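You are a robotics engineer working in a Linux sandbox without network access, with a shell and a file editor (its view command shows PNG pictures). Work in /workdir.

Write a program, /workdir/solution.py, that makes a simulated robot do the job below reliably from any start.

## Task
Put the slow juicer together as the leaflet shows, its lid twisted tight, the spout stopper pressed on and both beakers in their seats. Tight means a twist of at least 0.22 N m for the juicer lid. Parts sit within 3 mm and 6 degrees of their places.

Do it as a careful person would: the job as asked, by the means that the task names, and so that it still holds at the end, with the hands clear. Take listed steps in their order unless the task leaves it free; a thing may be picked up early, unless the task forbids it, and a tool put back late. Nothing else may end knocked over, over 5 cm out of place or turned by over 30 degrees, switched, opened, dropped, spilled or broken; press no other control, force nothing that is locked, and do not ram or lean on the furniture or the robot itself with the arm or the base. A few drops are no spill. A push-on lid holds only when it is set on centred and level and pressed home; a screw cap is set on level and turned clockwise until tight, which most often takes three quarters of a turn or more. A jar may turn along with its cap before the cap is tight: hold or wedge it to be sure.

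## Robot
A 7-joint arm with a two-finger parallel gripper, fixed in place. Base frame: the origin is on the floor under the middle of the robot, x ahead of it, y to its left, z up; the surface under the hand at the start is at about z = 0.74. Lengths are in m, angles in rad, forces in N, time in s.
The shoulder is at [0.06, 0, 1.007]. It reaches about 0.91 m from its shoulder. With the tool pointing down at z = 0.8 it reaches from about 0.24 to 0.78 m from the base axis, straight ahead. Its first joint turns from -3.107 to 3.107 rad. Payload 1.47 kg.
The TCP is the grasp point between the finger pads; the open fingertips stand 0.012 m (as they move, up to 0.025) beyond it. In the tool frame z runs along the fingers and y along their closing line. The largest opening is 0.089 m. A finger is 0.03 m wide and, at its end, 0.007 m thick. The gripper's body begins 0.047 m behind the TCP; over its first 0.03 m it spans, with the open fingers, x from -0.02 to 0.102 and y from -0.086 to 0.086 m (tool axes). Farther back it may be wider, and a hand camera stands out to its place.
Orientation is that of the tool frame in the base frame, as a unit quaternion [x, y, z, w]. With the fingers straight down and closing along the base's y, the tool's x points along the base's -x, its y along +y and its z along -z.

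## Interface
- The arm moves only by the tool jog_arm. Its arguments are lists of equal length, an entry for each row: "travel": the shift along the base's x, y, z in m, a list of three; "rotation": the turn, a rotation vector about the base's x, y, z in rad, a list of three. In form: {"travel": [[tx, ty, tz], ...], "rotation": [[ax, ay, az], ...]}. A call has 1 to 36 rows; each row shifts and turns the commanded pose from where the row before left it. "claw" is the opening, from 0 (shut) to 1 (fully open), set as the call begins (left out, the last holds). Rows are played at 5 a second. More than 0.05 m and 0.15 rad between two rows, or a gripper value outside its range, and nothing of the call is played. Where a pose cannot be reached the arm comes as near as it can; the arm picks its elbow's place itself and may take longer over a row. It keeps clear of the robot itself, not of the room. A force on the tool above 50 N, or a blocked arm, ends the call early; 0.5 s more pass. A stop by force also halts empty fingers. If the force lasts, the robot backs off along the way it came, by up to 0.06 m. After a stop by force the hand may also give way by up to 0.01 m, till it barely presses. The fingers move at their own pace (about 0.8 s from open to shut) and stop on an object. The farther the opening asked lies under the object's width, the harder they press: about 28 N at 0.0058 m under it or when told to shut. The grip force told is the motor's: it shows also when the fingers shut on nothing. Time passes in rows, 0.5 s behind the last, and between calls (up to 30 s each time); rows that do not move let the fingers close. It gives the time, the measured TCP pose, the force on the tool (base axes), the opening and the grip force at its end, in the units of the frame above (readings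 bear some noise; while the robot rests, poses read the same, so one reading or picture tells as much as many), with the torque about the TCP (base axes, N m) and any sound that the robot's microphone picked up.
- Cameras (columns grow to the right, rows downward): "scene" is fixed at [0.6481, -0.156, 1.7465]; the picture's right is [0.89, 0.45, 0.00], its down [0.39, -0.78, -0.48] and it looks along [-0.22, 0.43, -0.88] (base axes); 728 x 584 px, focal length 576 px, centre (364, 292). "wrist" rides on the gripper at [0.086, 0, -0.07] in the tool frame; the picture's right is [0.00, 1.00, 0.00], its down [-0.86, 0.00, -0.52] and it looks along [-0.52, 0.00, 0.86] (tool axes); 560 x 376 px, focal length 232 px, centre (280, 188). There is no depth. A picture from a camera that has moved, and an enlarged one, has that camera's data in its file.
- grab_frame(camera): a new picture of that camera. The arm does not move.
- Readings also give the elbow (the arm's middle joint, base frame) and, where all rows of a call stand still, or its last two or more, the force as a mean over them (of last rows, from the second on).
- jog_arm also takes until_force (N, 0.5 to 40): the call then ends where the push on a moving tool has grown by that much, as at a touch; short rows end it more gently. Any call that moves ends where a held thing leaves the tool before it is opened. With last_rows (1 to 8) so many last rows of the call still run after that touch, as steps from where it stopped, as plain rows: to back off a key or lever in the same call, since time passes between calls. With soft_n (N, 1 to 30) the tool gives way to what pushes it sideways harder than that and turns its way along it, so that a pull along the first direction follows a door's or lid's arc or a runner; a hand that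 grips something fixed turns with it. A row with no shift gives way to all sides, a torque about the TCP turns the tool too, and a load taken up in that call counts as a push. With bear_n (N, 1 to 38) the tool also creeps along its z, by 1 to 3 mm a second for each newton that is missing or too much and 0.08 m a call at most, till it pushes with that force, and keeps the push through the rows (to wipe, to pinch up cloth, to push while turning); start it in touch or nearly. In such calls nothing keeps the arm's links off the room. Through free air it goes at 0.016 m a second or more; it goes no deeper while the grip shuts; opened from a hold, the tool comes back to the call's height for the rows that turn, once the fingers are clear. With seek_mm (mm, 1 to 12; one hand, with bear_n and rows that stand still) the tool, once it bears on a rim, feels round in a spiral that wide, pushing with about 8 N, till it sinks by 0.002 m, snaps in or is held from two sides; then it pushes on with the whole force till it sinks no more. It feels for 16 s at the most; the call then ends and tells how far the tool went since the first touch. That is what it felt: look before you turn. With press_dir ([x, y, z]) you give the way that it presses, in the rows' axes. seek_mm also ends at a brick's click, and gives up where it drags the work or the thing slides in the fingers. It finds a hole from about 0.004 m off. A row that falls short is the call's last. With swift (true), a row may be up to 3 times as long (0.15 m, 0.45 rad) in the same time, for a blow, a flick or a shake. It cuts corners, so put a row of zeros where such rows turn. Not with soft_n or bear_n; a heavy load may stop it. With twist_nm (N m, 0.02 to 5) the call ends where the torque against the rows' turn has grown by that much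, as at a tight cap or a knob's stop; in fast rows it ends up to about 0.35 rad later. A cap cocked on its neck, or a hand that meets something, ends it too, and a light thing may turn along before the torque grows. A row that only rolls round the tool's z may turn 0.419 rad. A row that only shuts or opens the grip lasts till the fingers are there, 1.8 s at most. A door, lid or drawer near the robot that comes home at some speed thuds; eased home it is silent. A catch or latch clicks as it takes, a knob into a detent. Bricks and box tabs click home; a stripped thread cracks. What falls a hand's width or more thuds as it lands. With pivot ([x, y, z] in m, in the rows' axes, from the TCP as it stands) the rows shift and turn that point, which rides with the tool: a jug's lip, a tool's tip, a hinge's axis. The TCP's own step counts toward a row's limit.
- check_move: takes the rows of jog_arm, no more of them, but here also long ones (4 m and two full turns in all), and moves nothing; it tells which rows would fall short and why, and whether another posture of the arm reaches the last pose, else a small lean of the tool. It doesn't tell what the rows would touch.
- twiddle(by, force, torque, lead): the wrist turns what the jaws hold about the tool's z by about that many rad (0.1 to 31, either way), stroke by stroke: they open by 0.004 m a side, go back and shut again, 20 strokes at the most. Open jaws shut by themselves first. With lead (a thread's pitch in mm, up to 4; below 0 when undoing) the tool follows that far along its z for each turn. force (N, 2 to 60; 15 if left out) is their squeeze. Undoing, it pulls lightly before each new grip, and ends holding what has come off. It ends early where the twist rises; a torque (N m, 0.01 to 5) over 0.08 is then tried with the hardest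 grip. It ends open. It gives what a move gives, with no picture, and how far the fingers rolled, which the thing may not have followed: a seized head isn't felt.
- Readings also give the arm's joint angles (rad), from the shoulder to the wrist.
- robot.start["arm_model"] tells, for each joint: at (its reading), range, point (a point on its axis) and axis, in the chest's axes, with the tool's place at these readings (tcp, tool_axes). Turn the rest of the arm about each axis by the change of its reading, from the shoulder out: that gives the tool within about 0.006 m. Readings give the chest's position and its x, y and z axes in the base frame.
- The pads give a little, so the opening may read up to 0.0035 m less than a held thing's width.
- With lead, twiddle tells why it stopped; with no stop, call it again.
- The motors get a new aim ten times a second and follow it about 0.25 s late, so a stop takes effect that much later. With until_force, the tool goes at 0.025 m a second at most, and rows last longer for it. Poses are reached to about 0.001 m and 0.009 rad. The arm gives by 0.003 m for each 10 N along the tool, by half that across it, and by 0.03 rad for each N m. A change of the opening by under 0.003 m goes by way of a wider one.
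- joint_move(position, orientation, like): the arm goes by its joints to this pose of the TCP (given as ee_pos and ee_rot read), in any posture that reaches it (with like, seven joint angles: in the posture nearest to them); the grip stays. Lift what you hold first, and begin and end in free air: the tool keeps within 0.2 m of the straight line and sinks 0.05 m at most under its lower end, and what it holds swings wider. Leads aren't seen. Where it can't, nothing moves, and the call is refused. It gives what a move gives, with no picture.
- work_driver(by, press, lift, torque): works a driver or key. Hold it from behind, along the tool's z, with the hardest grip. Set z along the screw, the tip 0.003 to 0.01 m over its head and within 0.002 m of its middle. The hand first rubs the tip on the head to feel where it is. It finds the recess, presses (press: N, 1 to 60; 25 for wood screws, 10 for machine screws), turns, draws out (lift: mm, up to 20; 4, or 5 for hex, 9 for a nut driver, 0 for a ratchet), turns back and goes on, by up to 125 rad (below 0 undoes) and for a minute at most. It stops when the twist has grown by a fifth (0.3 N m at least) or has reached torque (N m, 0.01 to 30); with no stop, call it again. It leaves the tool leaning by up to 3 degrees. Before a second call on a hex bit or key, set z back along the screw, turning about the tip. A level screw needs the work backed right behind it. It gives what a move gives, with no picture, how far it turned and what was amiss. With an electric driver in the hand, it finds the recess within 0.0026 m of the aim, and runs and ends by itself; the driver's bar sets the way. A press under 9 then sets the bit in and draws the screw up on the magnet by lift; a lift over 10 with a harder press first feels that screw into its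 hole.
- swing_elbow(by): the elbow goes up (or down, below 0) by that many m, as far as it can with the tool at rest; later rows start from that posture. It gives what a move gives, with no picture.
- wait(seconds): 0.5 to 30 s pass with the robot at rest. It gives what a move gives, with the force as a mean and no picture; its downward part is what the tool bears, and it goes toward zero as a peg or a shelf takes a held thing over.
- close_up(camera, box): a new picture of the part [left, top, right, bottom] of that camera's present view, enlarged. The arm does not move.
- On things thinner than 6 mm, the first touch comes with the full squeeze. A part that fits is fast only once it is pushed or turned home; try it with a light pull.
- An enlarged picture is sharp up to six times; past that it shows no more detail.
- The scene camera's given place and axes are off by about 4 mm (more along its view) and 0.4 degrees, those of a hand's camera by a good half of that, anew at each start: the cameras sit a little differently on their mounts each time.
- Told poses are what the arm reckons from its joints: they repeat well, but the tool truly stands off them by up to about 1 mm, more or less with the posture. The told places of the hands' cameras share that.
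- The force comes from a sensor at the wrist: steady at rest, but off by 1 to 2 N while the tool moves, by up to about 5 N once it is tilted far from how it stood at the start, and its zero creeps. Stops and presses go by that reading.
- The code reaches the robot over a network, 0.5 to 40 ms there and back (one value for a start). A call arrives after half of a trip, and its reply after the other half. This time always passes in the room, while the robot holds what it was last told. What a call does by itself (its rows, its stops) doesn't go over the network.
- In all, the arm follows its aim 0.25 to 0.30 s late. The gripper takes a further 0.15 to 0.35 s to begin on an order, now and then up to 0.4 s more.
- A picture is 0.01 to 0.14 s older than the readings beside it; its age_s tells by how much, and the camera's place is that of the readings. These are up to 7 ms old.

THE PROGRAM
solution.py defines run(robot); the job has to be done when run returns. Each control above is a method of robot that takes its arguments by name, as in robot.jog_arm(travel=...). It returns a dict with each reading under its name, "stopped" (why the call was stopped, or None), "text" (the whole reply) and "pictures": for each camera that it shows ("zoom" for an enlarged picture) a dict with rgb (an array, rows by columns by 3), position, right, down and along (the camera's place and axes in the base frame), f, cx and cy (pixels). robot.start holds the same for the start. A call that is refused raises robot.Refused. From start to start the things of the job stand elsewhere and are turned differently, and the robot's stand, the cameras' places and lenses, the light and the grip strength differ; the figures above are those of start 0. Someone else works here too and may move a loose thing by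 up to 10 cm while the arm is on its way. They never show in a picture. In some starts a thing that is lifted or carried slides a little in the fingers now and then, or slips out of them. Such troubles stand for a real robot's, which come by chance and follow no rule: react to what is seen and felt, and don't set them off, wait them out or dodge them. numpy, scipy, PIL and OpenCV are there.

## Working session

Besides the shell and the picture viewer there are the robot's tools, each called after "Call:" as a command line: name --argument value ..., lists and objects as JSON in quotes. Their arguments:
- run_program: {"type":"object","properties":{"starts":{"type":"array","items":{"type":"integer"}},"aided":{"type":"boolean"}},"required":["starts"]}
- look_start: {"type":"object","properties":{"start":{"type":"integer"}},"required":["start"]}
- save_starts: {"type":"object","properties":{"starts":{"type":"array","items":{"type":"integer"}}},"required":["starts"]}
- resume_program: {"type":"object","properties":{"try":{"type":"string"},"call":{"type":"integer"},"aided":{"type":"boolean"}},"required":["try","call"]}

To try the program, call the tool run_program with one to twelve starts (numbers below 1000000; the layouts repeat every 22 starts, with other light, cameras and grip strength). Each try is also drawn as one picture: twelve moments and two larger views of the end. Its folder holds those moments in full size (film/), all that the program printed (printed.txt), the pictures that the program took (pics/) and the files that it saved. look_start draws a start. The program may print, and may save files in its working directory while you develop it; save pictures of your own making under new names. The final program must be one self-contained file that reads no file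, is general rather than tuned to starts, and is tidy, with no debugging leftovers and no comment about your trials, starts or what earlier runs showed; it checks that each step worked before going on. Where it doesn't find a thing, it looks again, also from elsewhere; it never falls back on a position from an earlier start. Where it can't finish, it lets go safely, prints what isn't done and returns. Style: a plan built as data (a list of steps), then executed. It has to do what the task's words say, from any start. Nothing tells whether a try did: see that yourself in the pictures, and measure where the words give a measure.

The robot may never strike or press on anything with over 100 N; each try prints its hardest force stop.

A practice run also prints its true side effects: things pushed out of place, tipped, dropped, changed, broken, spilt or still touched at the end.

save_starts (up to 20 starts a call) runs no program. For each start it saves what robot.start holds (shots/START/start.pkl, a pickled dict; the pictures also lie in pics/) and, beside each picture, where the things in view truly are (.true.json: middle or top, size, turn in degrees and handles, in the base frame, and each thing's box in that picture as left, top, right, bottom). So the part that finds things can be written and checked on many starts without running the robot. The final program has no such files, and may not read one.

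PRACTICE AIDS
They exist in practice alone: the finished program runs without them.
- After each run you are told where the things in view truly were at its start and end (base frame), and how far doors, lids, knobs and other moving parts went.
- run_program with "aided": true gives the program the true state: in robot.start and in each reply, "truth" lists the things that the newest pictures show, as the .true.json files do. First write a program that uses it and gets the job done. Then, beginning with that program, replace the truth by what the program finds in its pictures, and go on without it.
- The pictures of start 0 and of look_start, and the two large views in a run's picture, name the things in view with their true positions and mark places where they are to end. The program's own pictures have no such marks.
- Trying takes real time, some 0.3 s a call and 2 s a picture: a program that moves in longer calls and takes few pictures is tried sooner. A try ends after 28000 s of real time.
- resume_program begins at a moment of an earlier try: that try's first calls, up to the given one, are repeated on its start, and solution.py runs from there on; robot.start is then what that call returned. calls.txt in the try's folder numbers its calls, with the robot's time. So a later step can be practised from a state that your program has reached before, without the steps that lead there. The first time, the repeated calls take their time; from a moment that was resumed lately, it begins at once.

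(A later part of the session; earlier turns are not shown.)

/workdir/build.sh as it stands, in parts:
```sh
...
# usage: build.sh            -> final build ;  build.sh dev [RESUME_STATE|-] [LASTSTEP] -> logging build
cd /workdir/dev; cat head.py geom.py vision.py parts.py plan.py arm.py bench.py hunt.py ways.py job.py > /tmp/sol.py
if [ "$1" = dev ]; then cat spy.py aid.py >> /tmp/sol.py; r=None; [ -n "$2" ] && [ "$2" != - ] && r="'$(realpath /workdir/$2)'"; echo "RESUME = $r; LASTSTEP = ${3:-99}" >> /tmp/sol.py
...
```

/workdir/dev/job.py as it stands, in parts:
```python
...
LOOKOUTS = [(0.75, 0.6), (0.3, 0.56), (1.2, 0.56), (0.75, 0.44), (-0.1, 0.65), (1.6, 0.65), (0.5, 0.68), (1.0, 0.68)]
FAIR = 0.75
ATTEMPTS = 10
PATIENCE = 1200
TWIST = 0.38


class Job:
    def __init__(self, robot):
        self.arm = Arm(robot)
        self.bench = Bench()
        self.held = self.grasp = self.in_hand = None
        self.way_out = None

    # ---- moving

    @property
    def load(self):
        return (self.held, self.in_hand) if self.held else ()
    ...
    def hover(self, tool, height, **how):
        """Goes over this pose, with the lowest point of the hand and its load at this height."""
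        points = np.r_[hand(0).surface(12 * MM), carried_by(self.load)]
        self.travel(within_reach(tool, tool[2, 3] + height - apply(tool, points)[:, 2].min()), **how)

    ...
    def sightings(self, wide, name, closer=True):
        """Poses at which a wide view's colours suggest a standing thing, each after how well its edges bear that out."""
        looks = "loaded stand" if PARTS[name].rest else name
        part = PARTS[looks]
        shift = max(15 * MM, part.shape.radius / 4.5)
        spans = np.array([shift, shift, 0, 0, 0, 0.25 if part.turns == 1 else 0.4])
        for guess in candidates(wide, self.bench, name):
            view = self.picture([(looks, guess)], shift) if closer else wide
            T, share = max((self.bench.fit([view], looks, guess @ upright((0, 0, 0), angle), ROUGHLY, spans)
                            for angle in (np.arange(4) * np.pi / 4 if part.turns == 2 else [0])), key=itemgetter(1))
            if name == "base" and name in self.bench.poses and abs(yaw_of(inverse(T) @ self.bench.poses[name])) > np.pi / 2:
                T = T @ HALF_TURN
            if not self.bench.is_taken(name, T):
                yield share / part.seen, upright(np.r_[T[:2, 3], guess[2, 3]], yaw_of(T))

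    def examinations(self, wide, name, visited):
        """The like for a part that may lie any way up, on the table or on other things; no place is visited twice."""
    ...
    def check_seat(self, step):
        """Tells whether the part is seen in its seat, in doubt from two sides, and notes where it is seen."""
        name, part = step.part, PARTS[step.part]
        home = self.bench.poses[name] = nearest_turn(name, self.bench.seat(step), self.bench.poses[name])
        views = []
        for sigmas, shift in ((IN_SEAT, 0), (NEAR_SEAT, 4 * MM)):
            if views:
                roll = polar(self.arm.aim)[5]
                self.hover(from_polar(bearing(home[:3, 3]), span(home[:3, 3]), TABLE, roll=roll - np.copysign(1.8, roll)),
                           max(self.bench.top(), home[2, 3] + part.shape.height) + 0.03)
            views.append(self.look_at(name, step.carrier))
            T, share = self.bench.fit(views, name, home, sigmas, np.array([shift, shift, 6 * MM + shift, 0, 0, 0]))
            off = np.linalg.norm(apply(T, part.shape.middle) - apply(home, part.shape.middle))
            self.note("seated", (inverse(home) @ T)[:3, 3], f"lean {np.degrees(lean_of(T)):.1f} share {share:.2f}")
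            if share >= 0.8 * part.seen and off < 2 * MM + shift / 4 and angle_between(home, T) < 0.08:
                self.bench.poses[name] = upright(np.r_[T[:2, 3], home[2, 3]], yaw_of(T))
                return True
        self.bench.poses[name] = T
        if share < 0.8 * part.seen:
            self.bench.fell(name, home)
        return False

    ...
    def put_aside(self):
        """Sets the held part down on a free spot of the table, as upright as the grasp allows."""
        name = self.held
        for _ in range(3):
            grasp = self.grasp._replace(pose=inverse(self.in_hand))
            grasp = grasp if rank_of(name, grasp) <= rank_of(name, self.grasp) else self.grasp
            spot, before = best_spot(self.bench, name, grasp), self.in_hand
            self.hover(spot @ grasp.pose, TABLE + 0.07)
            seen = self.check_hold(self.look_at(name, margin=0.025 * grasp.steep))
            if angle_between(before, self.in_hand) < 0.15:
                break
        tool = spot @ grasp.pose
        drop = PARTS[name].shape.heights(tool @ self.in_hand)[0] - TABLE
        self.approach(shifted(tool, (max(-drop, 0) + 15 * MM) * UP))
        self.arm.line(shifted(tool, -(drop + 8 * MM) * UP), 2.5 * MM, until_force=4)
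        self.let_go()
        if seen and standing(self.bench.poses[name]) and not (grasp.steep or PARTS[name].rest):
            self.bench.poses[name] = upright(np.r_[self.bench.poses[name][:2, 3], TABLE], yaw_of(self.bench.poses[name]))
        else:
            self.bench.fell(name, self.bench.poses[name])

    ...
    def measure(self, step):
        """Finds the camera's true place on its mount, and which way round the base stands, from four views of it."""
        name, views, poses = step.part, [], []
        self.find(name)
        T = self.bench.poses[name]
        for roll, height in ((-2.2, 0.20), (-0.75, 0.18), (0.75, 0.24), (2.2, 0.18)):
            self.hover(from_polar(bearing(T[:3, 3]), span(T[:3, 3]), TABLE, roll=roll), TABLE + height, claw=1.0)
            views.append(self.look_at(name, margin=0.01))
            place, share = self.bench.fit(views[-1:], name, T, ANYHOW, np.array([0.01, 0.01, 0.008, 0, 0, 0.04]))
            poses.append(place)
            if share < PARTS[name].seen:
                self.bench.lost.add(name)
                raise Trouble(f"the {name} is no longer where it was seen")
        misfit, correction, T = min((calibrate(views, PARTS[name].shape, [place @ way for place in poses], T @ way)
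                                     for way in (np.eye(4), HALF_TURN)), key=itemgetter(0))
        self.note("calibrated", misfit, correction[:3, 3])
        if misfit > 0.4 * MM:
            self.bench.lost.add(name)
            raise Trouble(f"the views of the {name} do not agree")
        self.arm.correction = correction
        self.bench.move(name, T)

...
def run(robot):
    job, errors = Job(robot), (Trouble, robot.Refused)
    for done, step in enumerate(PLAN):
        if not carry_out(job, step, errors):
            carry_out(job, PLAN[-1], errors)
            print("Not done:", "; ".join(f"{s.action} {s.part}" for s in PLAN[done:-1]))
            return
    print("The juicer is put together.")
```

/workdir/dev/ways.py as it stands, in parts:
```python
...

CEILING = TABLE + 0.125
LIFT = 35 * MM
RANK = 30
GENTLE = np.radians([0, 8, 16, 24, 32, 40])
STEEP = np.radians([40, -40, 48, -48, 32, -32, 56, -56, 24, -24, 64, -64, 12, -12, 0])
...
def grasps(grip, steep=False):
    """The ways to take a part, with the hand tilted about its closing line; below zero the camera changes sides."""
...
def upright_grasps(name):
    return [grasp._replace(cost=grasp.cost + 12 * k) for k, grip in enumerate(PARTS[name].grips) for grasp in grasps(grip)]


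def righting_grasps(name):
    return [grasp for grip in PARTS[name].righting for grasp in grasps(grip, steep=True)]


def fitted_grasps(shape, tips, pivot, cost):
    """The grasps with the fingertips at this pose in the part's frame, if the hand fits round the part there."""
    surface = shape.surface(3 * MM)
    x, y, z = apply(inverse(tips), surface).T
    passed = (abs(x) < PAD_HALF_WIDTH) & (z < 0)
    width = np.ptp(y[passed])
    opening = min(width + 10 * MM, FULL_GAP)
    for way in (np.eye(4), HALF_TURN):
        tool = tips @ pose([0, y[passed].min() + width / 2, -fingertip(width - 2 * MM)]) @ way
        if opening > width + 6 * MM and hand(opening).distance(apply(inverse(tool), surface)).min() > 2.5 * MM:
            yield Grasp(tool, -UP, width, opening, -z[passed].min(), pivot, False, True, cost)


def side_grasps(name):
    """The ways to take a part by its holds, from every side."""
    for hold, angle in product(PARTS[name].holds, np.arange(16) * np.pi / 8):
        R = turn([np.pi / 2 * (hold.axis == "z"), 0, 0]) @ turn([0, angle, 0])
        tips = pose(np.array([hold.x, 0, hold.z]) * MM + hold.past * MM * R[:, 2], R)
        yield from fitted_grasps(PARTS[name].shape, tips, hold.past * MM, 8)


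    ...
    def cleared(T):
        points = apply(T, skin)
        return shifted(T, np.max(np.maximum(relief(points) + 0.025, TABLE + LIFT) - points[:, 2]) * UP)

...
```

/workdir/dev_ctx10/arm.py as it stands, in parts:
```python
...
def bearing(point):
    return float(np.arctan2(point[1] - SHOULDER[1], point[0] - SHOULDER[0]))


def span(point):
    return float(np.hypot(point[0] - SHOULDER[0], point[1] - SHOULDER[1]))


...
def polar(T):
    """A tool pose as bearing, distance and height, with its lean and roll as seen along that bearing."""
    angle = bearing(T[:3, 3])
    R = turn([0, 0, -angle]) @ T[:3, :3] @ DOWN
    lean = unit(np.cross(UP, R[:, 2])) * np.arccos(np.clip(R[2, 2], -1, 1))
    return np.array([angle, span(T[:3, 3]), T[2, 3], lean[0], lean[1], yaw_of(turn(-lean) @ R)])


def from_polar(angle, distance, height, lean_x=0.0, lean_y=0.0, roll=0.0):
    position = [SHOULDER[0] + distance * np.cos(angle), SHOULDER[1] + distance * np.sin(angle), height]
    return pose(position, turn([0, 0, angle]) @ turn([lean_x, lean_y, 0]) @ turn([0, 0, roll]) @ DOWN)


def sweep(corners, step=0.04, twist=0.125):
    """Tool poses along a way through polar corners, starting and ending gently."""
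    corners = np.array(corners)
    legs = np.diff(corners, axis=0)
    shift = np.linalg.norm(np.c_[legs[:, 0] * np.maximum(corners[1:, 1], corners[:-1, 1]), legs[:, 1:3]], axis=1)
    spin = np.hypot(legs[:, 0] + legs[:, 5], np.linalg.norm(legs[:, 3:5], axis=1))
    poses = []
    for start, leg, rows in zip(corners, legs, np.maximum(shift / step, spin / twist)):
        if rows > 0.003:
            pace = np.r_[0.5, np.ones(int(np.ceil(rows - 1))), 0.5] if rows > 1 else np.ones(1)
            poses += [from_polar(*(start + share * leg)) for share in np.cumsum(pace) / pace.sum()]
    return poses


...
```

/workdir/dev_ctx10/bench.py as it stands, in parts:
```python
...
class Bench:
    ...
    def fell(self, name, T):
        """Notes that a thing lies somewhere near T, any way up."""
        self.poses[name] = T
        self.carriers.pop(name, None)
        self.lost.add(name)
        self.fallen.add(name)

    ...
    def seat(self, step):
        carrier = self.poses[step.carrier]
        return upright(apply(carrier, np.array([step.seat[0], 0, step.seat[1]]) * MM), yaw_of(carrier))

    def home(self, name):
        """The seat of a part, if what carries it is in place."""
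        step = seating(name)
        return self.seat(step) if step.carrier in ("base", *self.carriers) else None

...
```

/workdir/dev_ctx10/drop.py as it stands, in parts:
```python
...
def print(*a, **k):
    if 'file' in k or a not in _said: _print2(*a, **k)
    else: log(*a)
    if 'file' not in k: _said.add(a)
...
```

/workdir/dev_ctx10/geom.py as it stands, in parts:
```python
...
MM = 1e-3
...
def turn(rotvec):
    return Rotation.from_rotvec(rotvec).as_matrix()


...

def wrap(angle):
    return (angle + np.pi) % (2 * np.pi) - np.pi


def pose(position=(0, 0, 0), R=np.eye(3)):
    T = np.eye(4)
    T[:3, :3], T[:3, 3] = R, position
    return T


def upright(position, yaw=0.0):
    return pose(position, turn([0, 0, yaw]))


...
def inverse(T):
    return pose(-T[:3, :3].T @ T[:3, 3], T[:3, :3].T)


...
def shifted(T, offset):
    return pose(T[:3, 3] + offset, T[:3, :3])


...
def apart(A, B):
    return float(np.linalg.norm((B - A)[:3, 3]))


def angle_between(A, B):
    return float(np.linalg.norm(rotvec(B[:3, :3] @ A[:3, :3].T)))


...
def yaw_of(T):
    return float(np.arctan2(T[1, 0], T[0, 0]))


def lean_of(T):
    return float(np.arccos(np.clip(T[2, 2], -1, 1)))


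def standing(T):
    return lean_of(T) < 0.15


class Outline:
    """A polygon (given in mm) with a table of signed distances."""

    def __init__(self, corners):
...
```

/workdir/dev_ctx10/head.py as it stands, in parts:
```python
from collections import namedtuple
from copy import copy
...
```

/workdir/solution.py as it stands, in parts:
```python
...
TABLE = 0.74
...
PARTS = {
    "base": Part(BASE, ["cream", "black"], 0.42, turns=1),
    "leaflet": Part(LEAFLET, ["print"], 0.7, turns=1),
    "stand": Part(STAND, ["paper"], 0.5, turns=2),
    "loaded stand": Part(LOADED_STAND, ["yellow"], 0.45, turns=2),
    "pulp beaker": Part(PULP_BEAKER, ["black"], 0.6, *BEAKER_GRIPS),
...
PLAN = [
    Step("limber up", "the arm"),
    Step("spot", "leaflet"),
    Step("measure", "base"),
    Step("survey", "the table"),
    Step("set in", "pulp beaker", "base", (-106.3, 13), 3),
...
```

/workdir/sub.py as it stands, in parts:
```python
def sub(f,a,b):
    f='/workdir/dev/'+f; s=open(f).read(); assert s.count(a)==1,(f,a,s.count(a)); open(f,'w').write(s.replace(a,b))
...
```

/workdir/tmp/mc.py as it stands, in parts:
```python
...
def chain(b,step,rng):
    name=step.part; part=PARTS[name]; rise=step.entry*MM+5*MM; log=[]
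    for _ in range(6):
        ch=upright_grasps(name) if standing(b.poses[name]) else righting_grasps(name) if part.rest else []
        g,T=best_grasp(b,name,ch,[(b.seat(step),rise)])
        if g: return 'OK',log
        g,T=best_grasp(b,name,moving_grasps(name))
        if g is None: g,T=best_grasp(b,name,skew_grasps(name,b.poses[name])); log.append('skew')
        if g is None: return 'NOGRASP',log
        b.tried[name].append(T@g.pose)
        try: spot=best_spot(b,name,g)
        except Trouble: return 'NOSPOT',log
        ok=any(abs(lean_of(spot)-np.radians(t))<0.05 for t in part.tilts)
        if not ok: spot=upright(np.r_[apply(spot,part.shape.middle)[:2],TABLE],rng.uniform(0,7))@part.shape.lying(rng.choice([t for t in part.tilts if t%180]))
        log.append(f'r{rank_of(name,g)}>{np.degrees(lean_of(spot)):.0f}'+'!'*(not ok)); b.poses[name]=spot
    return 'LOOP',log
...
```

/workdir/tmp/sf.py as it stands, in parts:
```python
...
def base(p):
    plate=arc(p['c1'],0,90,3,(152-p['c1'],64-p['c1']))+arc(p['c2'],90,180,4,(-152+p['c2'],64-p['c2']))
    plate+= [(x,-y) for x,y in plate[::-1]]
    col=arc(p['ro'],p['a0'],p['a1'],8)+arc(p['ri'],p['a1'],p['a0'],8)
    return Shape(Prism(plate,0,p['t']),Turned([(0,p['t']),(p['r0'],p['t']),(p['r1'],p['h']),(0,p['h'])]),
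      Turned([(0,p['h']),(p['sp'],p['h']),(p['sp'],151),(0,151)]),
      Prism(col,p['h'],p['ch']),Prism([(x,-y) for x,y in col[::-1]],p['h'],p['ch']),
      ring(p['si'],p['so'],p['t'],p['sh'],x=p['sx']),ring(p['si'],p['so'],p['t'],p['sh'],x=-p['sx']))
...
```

```bash
cd /workdir; cat dev/vision.py; cat lint.py; ./build.sh; awk 'length>120' solution.py | wc -l
```

```text
# ---------------------------------------------------------------- pictures

CAMERA_MOUNT = pose([0.0856, 0.0, -0.0693], turn([0, -0.5436, 0]) @ turn([0, 0, np.pi / 2]))


class View:
    """A picture with the pose of its camera; hand and blinds list (shape, pose) of what may hide a thing."""

    def __init__(self, picture, correction=np.eye(4)):
        axes = Rotation.from_matrix(np.c_[picture["right"], picture["down"], picture["along"]]).as_matrix()
        self.told = pose(picture["position"], axes)
        self.camera = self.told @ correction
        self.tool = self.told @ inverse(CAMERA_MOUNT)
        self.f = picture["f"]
        self.centre = np.array([picture["cx"], picture["cy"]]) - 0.5
        self.rgb = np.asarray(picture["rgb"], np.float32)
        self.size = np.array(self.rgb.shape[1::-1])
        self.hand, self.blinds = [], []
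        r, g, b = np.moveaxis(np.sqrt(self.rgb + 4), -1, 0)
        self.tones = cv2.GaussianBlur(np.dstack([(r + g + b) / 3, 2 * (r - g), 2 * (b - g)]), (0, 0), 0.8)
        self._slopes = {}

    @property
    def eye(self):
        return self.camera[:3, 3]

    def project(self, points, camera=None):
        camera = self.camera if camera is None else camera
        p = (points - camera[:3, 3]) @ camera[:3, :3]
        return self.centre + self.f * p[..., :2] / np.maximum(p[..., 2:], 1e-3)

    def contains(self, pixels, border=0):
        return np.all((pixels >= border) & (pixels <= self.size - 1 - border), -1)

    def scale(self, point):
        """Pixels per metre at this point."""
        return self.f / np.maximum((point - self.eye) @ self.camera[:3, 2], 0.02)

    def slopes(self, blur):
        """How the tones change along the columns and along the rows."""
        blur = round(blur * 2) / 2
        if blur not in self._slopes:
            smooth = cv2.GaussianBlur(self.tones, (0, 0), blur)
            self._slopes[blur] = [cv2.Sobel(smooth, -1, *d, scale=np.hypot(blur, 1.5) * 2.5 / 8)
                                  for d in ((1, 0), (0, 1))]
        return self._slopes[blur]

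    def trace(self, shape, T, step=None):
        """The edge points of a shape that this view should show (in the shape's frame), with their normals."""
        eye = apply(inverse(T), self.eye)
        step = step or max(5 / self.scale(apply(T, shape.middle)), shape.radius / 60)
        points, tangents = shape.edges(eye, step)
        keep = self.contains(self.project(apply(T, points)), 4)
        keep[keep] = ~shape.hides(points[keep], eye, -0.3 * MM)
        for other, place in self.hand + self.blinds:
            into = inverse(place)
            keep[keep] = ~other.hides(apply(into @ T, points[keep]), apply(into, self.eye), 0.8 * MM)
        points, tangents = points[keep], tangents[keep]
        ahead = unit(self.project(apply(T, points + 0.2 * MM * tangents)) - self.project(apply(T, points)))
        return points, np.c_[-ahead[:, 1], ahead[:, 0]]

    def match(self, pixels, normals, reach):
        """The edge next to each pixel along its normal: where it is and how sure that is."""
        if not len(pixels):
            return pixels, np.zeros(0)
        across = np.arange(-int(reach) - 3, int(reach) + 3.1, 0.5)
        tangents = np.c_[normals[:, 1], -normals[:, 0]]
        middle = pixels[:, None] + across[:, None] * normals[:, None]
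        profile = np.mean([sample(self.tones, middle + k * tangents[:, None]) for k in (-4, -2, 0, 2, 4)], 0)
        rise = np.linalg.norm(profile[:, 4:] - profile[:, :-4], axis=2)
        across = across[3:-3]
        left, mid, right = rise[:, :-2], rise[:, 1:-1], rise[:, 2:]
        sure = mid ** 2 / (mid ** 2 + FAINT ** 2)
        merit = np.where((mid >= left) & (mid > right), sure * mid ** 0.3 * np.exp(-(across / reach) ** 2), 0)
        rows, best = np.arange(len(pixels)), merit.argmax(1)
        left, mid, right = left[rows, best], mid[rows, best], right[rows, best]
        offset = across[best] + np.clip(0.25 * (right - left) / np.maximum(2 * mid - left - right, 1e-6), -0.5, 0.5)
        return pixels + offset[:, None] * normals, np.where(merit[rows, best] > 0, sure[rows, best], 0)


FAINT = 0.2


def sample(image, pixels):
    pixels = np.asarray(pixels, np.float32)
    return cv2.remap(image, pixels[..., 0], pixels[..., 1], cv2.INTER_LINEAR, borderMode=cv2.BORDER_REPLICATE)


def edge_scores(view, shape, T, candidates, blur):
    """How well the shape's edges lie on the picture's at each candidate pose near T."""
    points, normals = view.trace(shape, T)
    if len(points) < 10:
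        return np.zeros(len(candidates))
    some = slice(None, None, len(points) // 350 + 1)
    points, normals = points[some], normals[some].astype(np.float32)
    du, dv = view.slopes(max(0.5, blur * view.scale(apply(T, shape.middle))))
    scores = []
    for chunk in np.array_split(candidates, len(candidates) // 1000 + 1):
        pixels = view.project(points @ chunk[:, :3, :3].transpose(0, 2, 1) + chunk[:, None, :3, 3])
        a, b = sample(du, pixels), sample(dv, pixels)
        across = np.linalg.norm(a * normals[:, :1] + b * normals[:, 1:], axis=2)
        along = np.linalg.norm(a * normals[:, 1:] - b * normals[:, :1], axis=2)
        scores.append(np.mean((across - along) / (across + along + 3 * FAINT) * view.contains(pixels), 1))
    return np.concatenate(scores)


def peaks(places, scores, distance, count):
    """The indices of the best scores whose places lie at least this far from each other."""
    found, scores = [], np.array(scores, float)
    while len(found) < count and np.isfinite(scores.max(initial=-np.inf)):
        found.append(scores.argmax())
        scores[np.linalg.norm(places - places[found[-1]], axis=1) < distance] = -np.inf
    return found


def search(views, shape, T, frame, spans):
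    """The best few poses on a grid round T, and the grid's step; spans are shifts and turns in the axes of frame."""
    lever = max(np.linalg.norm(apply(T, shape.middle) - frame[:3, 3]), 0.7 * shape.radius)
    steps = np.r_[[1.0 * MM] * 3, [1.0 * MM / lever] * 3]
    while np.prod(2 * np.round(spans / steps) + 1) > 9000:
        steps *= 1.1
    grid = np.array(list(product(*(range(-n, n + 1) for n in np.round(spans / steps).astype(int)))))
    moves = np.tile(np.eye(4), (len(grid), 1, 1))
    moves[:, :3, :3], moves[:, :3, 3] = turn((grid * steps)[:, 3:]), (grid * steps)[:, :3]
    candidates = frame @ moves @ inverse(frame) @ T
    scores = sum(edge_scores(view, shape, T, candidates, 0.4 * steps[0]) for view in views)
    return candidates[peaks(grid, scores, 1.9, 3)], steps[0]


def edge_terms(views, shape, poses, reach):
    """Matches the shape's edges in each view at its pose.

    Gives their misfit (m) as a function of the shape's pose and the cameras', their weights and the reach that was used.
    """
    terms, weights, reaches = [], [], []
    for view, T in zip(views, poses):
        points, normals = view.trace(shape, T)
        scale = view.scale(apply(T, shape.middle))
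        found, sure = view.match(view.project(apply(T, points)), normals, max(reach * scale, 1.5))
        terms.append((view, points, found, normals / scale))
        weights.append(sure)
        reaches.append(max(reach, 1.5 / scale))

    def misfit(place, correction=None):
        cameras = [view.camera if correction is None else view.told @ correction for view in views]
        return np.concatenate([np.sum((view.project(apply(place, points), camera) - found) * across, 1)
                               for (view, points, found, across), camera in zip(terms, cameras)])

    return misfit, np.concatenate(weights), max(reaches)


def solve(misfits, weights, reach, sigmas, start):
    """Robust least squares: the numbers that fit best, each held near zero by its sigma."""
    x = start.copy()
    free = np.flatnonzero(sigmas)
    for _ in range(3):
        r = misfits(x)
        J = np.stack([(misfits(x + 1e-5 * np.eye(len(x))[i]) - r) / 1e-5 for i in free], 1)
        w = weights / (1 + (r / (0.3 * reach)) ** 2) ** 2 / (1.0 * MM) ** 2
        prior = 1 / sigmas[free] ** 2
        x[free] -= np.linalg.solve(J.T @ (J * w[:, None]) + np.diag(prior), J.T @ (w * r) + prior * x[free])
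    return x


def refine(views, shape, T, frame, sigmas, reaches=(2 * MM, 1.2 * MM, 0.7 * MM)):
    """The pose near T whose edges fit the views best, and the share of its edges that were found.

    The shape may look a little larger or smaller than it is, so its size says little about its distance.
    """
    x, sigmas = np.zeros(7), np.r_[sigmas, 0.2 * MM / shape.radius]

    def placed(numbers):
        return nudged(T, numbers[:6], frame) @ pose(-numbers[6] * shape.middle, (1 + numbers[6]) * np.eye(3))

    for reach in reaches:
        misfit, weights, reach = edge_terms(views, shape, [placed(np.r_[x[:6], 0])] * len(views), reach)
        if len(weights) < 12:
            return T, 0.0
        x = solve(lambda numbers: misfit(placed(numbers)), weights, reach, sigmas, x)
    return nudged(T, x[:6], frame), float(np.mean(weights * (np.abs(misfit(placed(x))) < 0.5 * reach)))


def calibrate(views, shape, poses, T):
    """Fits the camera's true place on its mount to views of one thing on the table, each showing it at its pose.

    Gives the median misfit, the correction of the camera's told pose, and the thing's true pose, which lies near T.
    """
    views = [copy(view) for view in views]
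    sigmas = np.r_[[4 * MM] * 3, [0.004] * 3, 20 * MM, 20 * MM, 0.5 * MM, 0, 0, 0.1]
    misfit, weights, _ = edge_terms(views, shape, poses, 1.0 * MM)

    def unpack(numbers):
        return nudged(T, numbers[6:], T), pose(numbers[:3], turn(numbers[3:6]))

    x = np.zeros(12)
    for reach in (30 * MM, 1.5 * MM, 1.0 * MM, 0.7 * MM):
        x = solve(lambda numbers: misfit(*unpack(numbers)), weights, reach, sigmas, x)
        fitted, correction = unpack(x)
        for view in views:
            view.camera = view.told @ correction
        misfit, weights, _ = edge_terms(views, shape, [fitted] * len(views), min(reach, 1.5 * MM))
    return float(np.median(np.abs(misfit(fitted)))), correction, fitted
import ast,sys,builtins
t=ast.parse(open('/workdir/solution.py').read())
top={n.name for n in t.body if isinstance(n,(ast.FunctionDef,ast.ClassDef))}
G=set(top)|set(dir(builtins))
for n in t.body:
    for x in ast.walk(n):
        if isinstance(n,(ast.Assign,)) and isinstance(x,ast.Name) and isinstance(x.ctx,ast.Store): G.add(x.id)
        if isinstance(x,ast.alias): G.add((x.asname or x.name).split('.')[0])
def funcs(b):
    for n in b:
        if isinstance(n,ast.FunctionDef): yield n
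        if isinstance(n,ast.ClassDef): yield from funcs(n.body)
for f in funcs(t.body):
    loc={x.arg for x in ast.walk(f) if isinstance(x,ast.arg)}|{x.id for x in ast.walk(f) if isinstance(x,ast.Name) and isinstance(x.ctx,ast.Store)}
    inner={x.name for x in ast.walk(f) if isinstance(x,(ast.FunctionDef,ast.ExceptHandler)) and x is not f}
    called={x.func.id for x in ast.walk(f) if isinstance(x,ast.Call) and isinstance(x.func,ast.Name)}
    for s in loc&called&top: print('SHADOW',f.name,s)
    for x in ast.walk(f):
        if isinstance(x,ast.Name) and isinstance(x.ctx,ast.Load) and x.id not in loc|G|inner: print('UNDEFINED',f.name,x.id)
1998 /workdir/solution.py
16
```

```bash
cd /workdir/dev; awk 'length>120 && !/self\.note/ {print FILENAME":"FNR": "$0}' head.py geom.py vision.py parts.py plan.py arm.py bench.py hunt.py ways.py job.py; cd ..; python - <<'E'
import ast,re
s=open('solution.py').read(); t=ast.parse(s)
names=[n.name for n in ast.walk(t) if isinstance(n,(ast.FunctionDef,ast.ClassDef))]+[x.id for n in t.body if isinstance(n,ast.Assign) for x in ast.walk(n) if isinstance(x,ast.Name) and isinstance(x.ctx,ast.Store)]+[(a.asname or a.name) for n in t.body if isinstance(n,(ast.Import,ast.ImportFrom)) for a in n.names]
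print('unused',[n for n in set(names) if len(re.findall(r'\b'+n+r'\b',s))<2])
for f in ast.walk(t):
    if isinstance(f,ast.FunctionDef):
        st={x.id for x in ast.walk(f) if isinstance(x,ast.Name) and isinstance(x.ctx,ast.Store)}|{a.arg for a in f.args.args}; ld={x.id for x in ast.walk(f) if isinstance(x,ast.Name) and isinstance(x.ctx,ast.Load)}
        if st-ld-{'_','self'}: print(f.name,st-ld-{'_','self'})
E
```

```text
vision.py:133:     Gives their misfit (m) as a function of the shape's pose and the cameras', their weights and the reach that was used.
arm.py:176:             if "bear_n" not in how and (apart(rows[-1], self.tool) > 8 * MM or angle_between(rows[-1], self.tool) > 0.08):
bench.py:73:         """Where a part may have dropped into something: its own seat, and the cups that stand on the table or the base."""
hunt.py:33:     maps = {name: np.float32(a / (a + agree["floor"] + agree["table"] * (name != "table") + 0.03)) for name, a in agree.items()}
ways.py:38:     return [grasp._replace(cost=grasp.cost + 12 * k) for k, grip in enumerate(PARTS[name].grips) for grasp in grasps(grip)]
ways.py:157:     choices = [*upright_grasps(name), *grasps(PARTS[name].grips[0], steep=True), *righting_grasps(name), *side_grasps(name)]
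ways.py:248:     grid = [[cleared(shifted(from_polar(*(first + s * (last - first))), lane * side)) for lane in lanes] for s in shares]
job.py:66:         """Poses at which a wide view's colours suggest a standing thing, each after how well its edges bear that out."""
job.py:75:             if name == "base" and name in self.bench.poses and abs(yaw_of(inverse(T) @ self.bench.poses[name])) > np.pi / 2:
job.py:120:                     for merit, T in self.examinations(wide, name, visited[name]) if fallen else self.sightings(wide, name):
job.py:190:                 self.hover(from_polar(bearing(home[:3, 3]), span(home[:3, 3]), TABLE, roll=roll - np.copysign(1.8, roll)),
job.py:253:         """Picks a part up so that it can go to its seat; where no grasp serves for both, it is righted or moved first."""
job.py:257:             choices = upright_grasps(name) if standing(self.bench.poses[name]) else righting_grasps(name) * bool(part.rest)
job.py:292:             self.bench.poses[name] = upright(np.r_[self.bench.poses[name][:2, 3], TABLE], yaw_of(self.bench.poses[name]))
job.py:362:         """After trouble: counts a part that left the fingers as lost, backs out, and sets down what is not to be kept."""
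job.py:487:     """Does a step and tells whether it got done. After trouble it starts again, with its carrier if that has come off."""
unused ['limber_up', 'press_on', 'stand_clear', 'wrap', 'run']
```

```bash
cd /workdir; cat > tmp/e1.py <<'E'
from sub import *
sub('head.py','from collections import namedtuple','''"""Puts the slow juicer together.

PLAN lists the steps, Job does them and checks each. Things are found by their colours and measured by fitting the
edges of their shapes to pictures of the hand's camera; Bench keeps what is known of them. Grasps and ways are planned
round those shapes. A part that slips is searched for, stood up again if need be, and brought anew.

Poses are 4 x 4 matrices in the base frame. Lengths are in m, but tables of sizes are in mm.
"""
from collections import namedtuple''')
sub('geom.py','''def wrap(angle):
    return (angle + np.pi) % (2 * np.pi) - np.pi


''','')
sub('vision.py','''FAINT = 0.2


def sample''','def sample')
sub('vision.py','turn([0, 0, np.pi / 2]))\n','turn([0, 0, np.pi / 2]))\nFAINT = 0.2  # the change of tone at an edge that can just be made out\n')
sub('vision.py',"Gives their misfit (m) as a function of the shape's pose and the cameras', their weights and the reach that was used.","Gives their misfit as a function of the shape's pose and the cameras', their weights and the reach that was used.")
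sub('arm.py','''            if "bear_n" not in how and (apart(rows[-1], self.tool) > 8 * MM or angle_between(rows[-1], self.tool) > 0.08):
''','''            short = apart(rows[-1], self.tool) > 8 * MM or angle_between(rows[-1], self.tool) > 0.08
            if short and "bear_n" not in how:
''')
sub('bench.py','Where a part may have dropped into something: its own seat, and the cups that stand on the table or the base.','What a part may have dropped into: its own seat, and the cups that stand on the table or the base.')
sub('hunt.py','''    maps = {name: np.float32(a / (a + agree["floor"] + agree["table"] * (name != "table") + 0.03)) for name, a in agree.items()}''','''    maps = {name: np.float32(a / (a + agree["floor"] + agree["table"] * (name != "table") + 0.03))
            for name, a in agree.items()}''')
sub('ways.py','''    return [grasp._replace(cost=grasp.cost + 12 * k) for k, grip in enumerate(PARTS[name].grips) for grasp in grasps(grip)]''','''    return [grasp._replace(cost=grasp.cost + 12 * order)
            for order, grip in enumerate(PARTS[name].grips) for grasp in grasps(grip)]''')
sub('ways.py','''    choices = [*upright_grasps(name), *grasps(PARTS[name].grips[0], steep=True), *righting_grasps(name), *side_grasps(name)]''','''    steep = grasps(PARTS[name].grips[0], steep=True)
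    choices = [*upright_grasps(name), *steep, *righting_grasps(name), *side_grasps(name)]''')
sub('ways.py','''    grid = [[cleared(shifted(from_polar(*(first + s * (last - first))), lane * side)) for lane in lanes] for s in shares]''','''    direct = [from_polar(*(first + share * (last - first))) for share in shares]
    grid = [[cleared(shifted(T, lane * side)) for lane in lanes] for T in direct]''')
sub('ways.py','''def fitted_grasps(''','''def seating_grasps(name, T):
    """The grasps with which a part at this pose may go straight to its seat."""
    if standing(T):
        return upright_grasps(name)
    return righting_grasps(name) if PARTS[name].rest else []


def fitted_grasps(''')
sub('job.py',"Poses at which a wide view's colours suggest a standing thing, each after how well its edges bear that out.","Where a wide view's colours suggest a standing thing: how well its edges bear that out, and its pose.")
sub('job.py','''            if name == "base" and name in self.bench.poses and abs(yaw_of(inverse(T) @ self.bench.poses[name])) > np.pi / 2:
''','''            if name == "base" and angle_between(T, self.bench.poses.get(name, T)) > np.pi / 2:
''')
sub('job.py','''                    for merit, T in self.examinations(wide, name, visited[name]) if fallen else self.sightings(wide, name):
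''','''                    guesses = self.examinations(wide, name, visited[name]) if fallen else self.sightings(wide, name)
                    for merit, T in guesses:
''')
sub('job.py','''                roll = polar(self.arm.aim)[5]
                self.hover(from_polar(bearing(home[:3, 3]), span(home[:3, 3]), TABLE, roll=roll - np.copysign(1.8, roll)),
                           max(''','''                roll = polar(self.arm.aim)[5]
                self.hover(straight_over(home, roll - np.copysign(1.8, roll)),
                           max(''')
sub('job.py','self.hover(from_polar(bearing(T[:3, 3]), span(T[:3, 3]), TABLE, roll=roll), TABLE + height, claw=1.0)','self.hover(straight_over(T, roll), TABLE + height, claw=1.0)')
sub('arm.py','''def sweep(''','''def straight_over(T, roll):
    """The tool pointing down at the table where T is."""
    return from_polar(bearing(T[:3, 3]), span(T[:3, 3]), TABLE, roll=roll)


def sweep(''')
sub('job.py','''        """Picks a part up so that it can go to its seat; where no grasp serves for both, it is righted or moved first."""
        name, part, rise = step.part, PARTS[step.part], step.entry * MM + 5 * MM
''','''        """Picks a part up to bring it to its seat; where no grasp serves for both, it is righted or moved first."""
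        name, rise = step.part, step.entry * MM + 5 * MM
''')
sub('job.py','choices = upright_grasps(name) if standing(self.bench.poses[name]) else righting_grasps(name) * bool(part.rest)','choices = seating_grasps(name, self.bench.poses[name])')
sub('job.py','''        if seen and standing(self.bench.poses[name]) and not (grasp.steep or PARTS[name].rest):
            self.bench.poses[name] = upright(np.r_[self.bench.poses[name][:2, 3], TABLE], yaw_of(self.bench.poses[name]))
        else:
            self.bench.fell(name, self.bench.poses[name])''','''        T = self.bench.poses[name]
        if seen and standing(T) and not (grasp.steep or PARTS[name].rest):
            self.bench.poses[name] = levelled(T, TABLE)
        else:
            self.bench.fell(name, T)''')
sub('job.py','upright(np.r_[T[:2, 3], guess[2, 3]], yaw_of(T))','levelled(T, guess[2, 3])')
sub('job.py','upright(np.r_[T[:2, 3], home[2, 3]], yaw_of(T))','levelled(T, home[2, 3])')
sub('geom.py','''def standing(T):
    return lean_of(T) < 0.15
''','''def standing(T):
    return lean_of(T) < 0.15


def levelled(T, height):
    return upright(np.r_[T[:2, 3], height], yaw_of(T))
''')
sub('job.py','After trouble: counts a part that left the fingers as lost, backs out, and sets down what is not to be kept.','After trouble: counts a part that left the fingers as lost, backs out, and sets down what is not kept.')
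sub('job.py','Does a step and tells whether it got done. After trouble it starts again, with its carrier if that has come off.','Does a step and tells whether it got done. After trouble it starts again, with its carrier if that came off.')
sub('job.py','(Trouble, robot.Refused)','(Trouble, robot.Refused, ValueError)')
sub('job.py','''FAIR = 0.75
ATTEMPTS = 10
PATIENCE = 1200
TWIST = 0.38
''','''FAIR = 0.75  # the merit of a sighting that will do when there is no better one
ATTEMPTS = 10
PATIENCE = 1200  # s after which a step is not begun again
TWIST = 0.38  # N m, well over what counts as tight
''')
sub('job.py','''class Job:
''','''class Job:
    """Does the steps of the plan; each action of the plan is a method of the same name."""

''')
sub('ways.py','''CEILING = TABLE + 0.125
LIFT = 35 * MM
RANK = 30
''','''CEILING = TABLE + 0.125  # the empty hand travels over this height
LIFT = 35 * MM
RANK = 30  # what one more regrasp costs
''')
E
PYTHONPATH=. python tmp/e1.py; sed -i 's/upright_grasps(name) if standing(b.poses\[name\]) else righting_grasps(name) if part.rest else \[\]/seating_grasps(name,b.poses[name])/' tmp/mc.py; ./build.sh; awk 'length>120' solution.py; grep -n "note\|wrap(" solution.py | head; grep -n "wrap(" dev/*.py tmp/h.py tmp/pl.py tmp/mc.py; python -c "import solution"; grep -n "^# ----" -B3 -A2 solution.py | head -70
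```

```text
2025 /workdir/solution.py
1700:        """Tells whether the part is seen in its seat, in doubt from two sides, and notes where it is seen."""
17-from scipy.ndimage import maximum_filter1d
18-from scipy.spatial.transform import Rotation
19-
20:# ---------------------------------------------------------------- geometry
21-
22-MM = 1e-3
--
286-            busy = busy[(room >= 0) & (gone[busy] < end[busy])]
287-        return hidden
288-
289:# ---------------------------------------------------------------- pictures
290-
291-CAMERA_MOUNT = pose([0.0856, 0.0, -0.0693], turn([0, -0.5436, 0]) @ turn([0, 0, np.pi / 2]))
--
486-            view.camera = view.told @ correction
487-        misfit, weights, _ = edge_terms(views, shape, [fitted] * len(views), min(reach, 1.5 * MM))
488-    return float(np.median(np.abs(misfit(fitted)))), correction, fitted
489:# ---------------------------------------------------------------- the things (sizes in mm)
490-
491-TABLE = 0.74
--
545-LEAFLET = Shape(slab([(-95, 0), (-94, 0), (57, 263), (56, 264)], 212, drawn=False),
546-                slab([(-95, 0), (95, 0), (56.7, 264)], 212))
547-
548:# ---------------------------------------------------------------- the plan
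549-
550-# A grip closes on a width, with the fingertips at one height of the part, which ends at the other. With a radius it
--
633-def seating(name):
634-    """The step that brings a part to its seat."""
635-    return next(step for step in PLAN if step.part == name)
636:# ---------------------------------------------------------------- hand and arm
637-
638-SHOULDER = np.array([0.06, 0.0, 1.007])
--
860-        view.hand = [(hand(self.gap), view.tool)]
861-        return view
862-
863:# ---------------------------------------------------------------- what is known of the table
864-
865-ON_TABLE = np.array([10 * MM, 10 * MM, 0.5 * MM, 0, 0, 0.1])
--
1001-        others = [refine(views, part.shape, start, frame, sigmas, (2 * step, 1.2 * MM, 0.7 * MM)) for start in starts]
1002-        return max([kept, *others], key=lambda fit: fit[1] + 0.02 * (fit is kept))
1003-
1004:# ---------------------------------------------------------------- looking for things by their colour
1005-
1006-# Brightness, red over green and blue over green (logarithms) beside the table's own, and how much each varies.
--
1202-        T = laid_down(shape, T, resting(T) if abs(resting(T) - lean_of(T)) < 0.06 else lean_of(T))
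1203-    return merit, T
1204-
1205:# ---------------------------------------------------------------- grasps and ways
1206-
1207-CEILING = TABLE + 0.125  # the empty hand travels over this height
--
1514-    return T @ upright((0, 0, 0), angle)
1515-
1516-
1517:# ---------------------------------------------------------------- the job
1518-
1519-# Bearing and distance of the places on the table that the hand's camera looks down on in a search.
```

```bash
cd /workdir; python - <<'E'
s=open('build.sh').read()
s=s.replace("cat head.py geom.py vision.py parts.py plan.py arm.py bench.py hunt.py ways.py job.py > /tmp/sol.py","""python -c "print('\\n\\n\\n'.join(open(f+'.py').read().strip() for f in 'head geom vision parts plan arm bench hunt ways job'.split()))" > /tmp/sol.py""")
open('build.sh','w').write(s)
E
./build.sh; grep -n "^# ----" -B2 solution.py | head -12; python -c "import solution"; timeout 300 python tmp/mc.py 0 4 1; cp solution.py tmp/final_a.py
```

```text
2035 /workdir/solution.py
19-
20-
21:# ---------------------------------------------------------------- geometry
--
289-
290-
291:# ---------------------------------------------------------------- pictures
--
491-
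492-
493:# ---------------------------------------------------------------- the things (sizes in mm)
--
0 OK 17 pulp beaker 0 span 0.45 base-local 388 -52 0s
1 OK 9 juice beaker 87 span 0.74 base-local -529 37 r0>0 1s
2 OK 16 sieve 0 span 0.44 base-local 57 99 5s
3 OK 16 bowl 0 span 0.74 base-local 280 -165 2s
```

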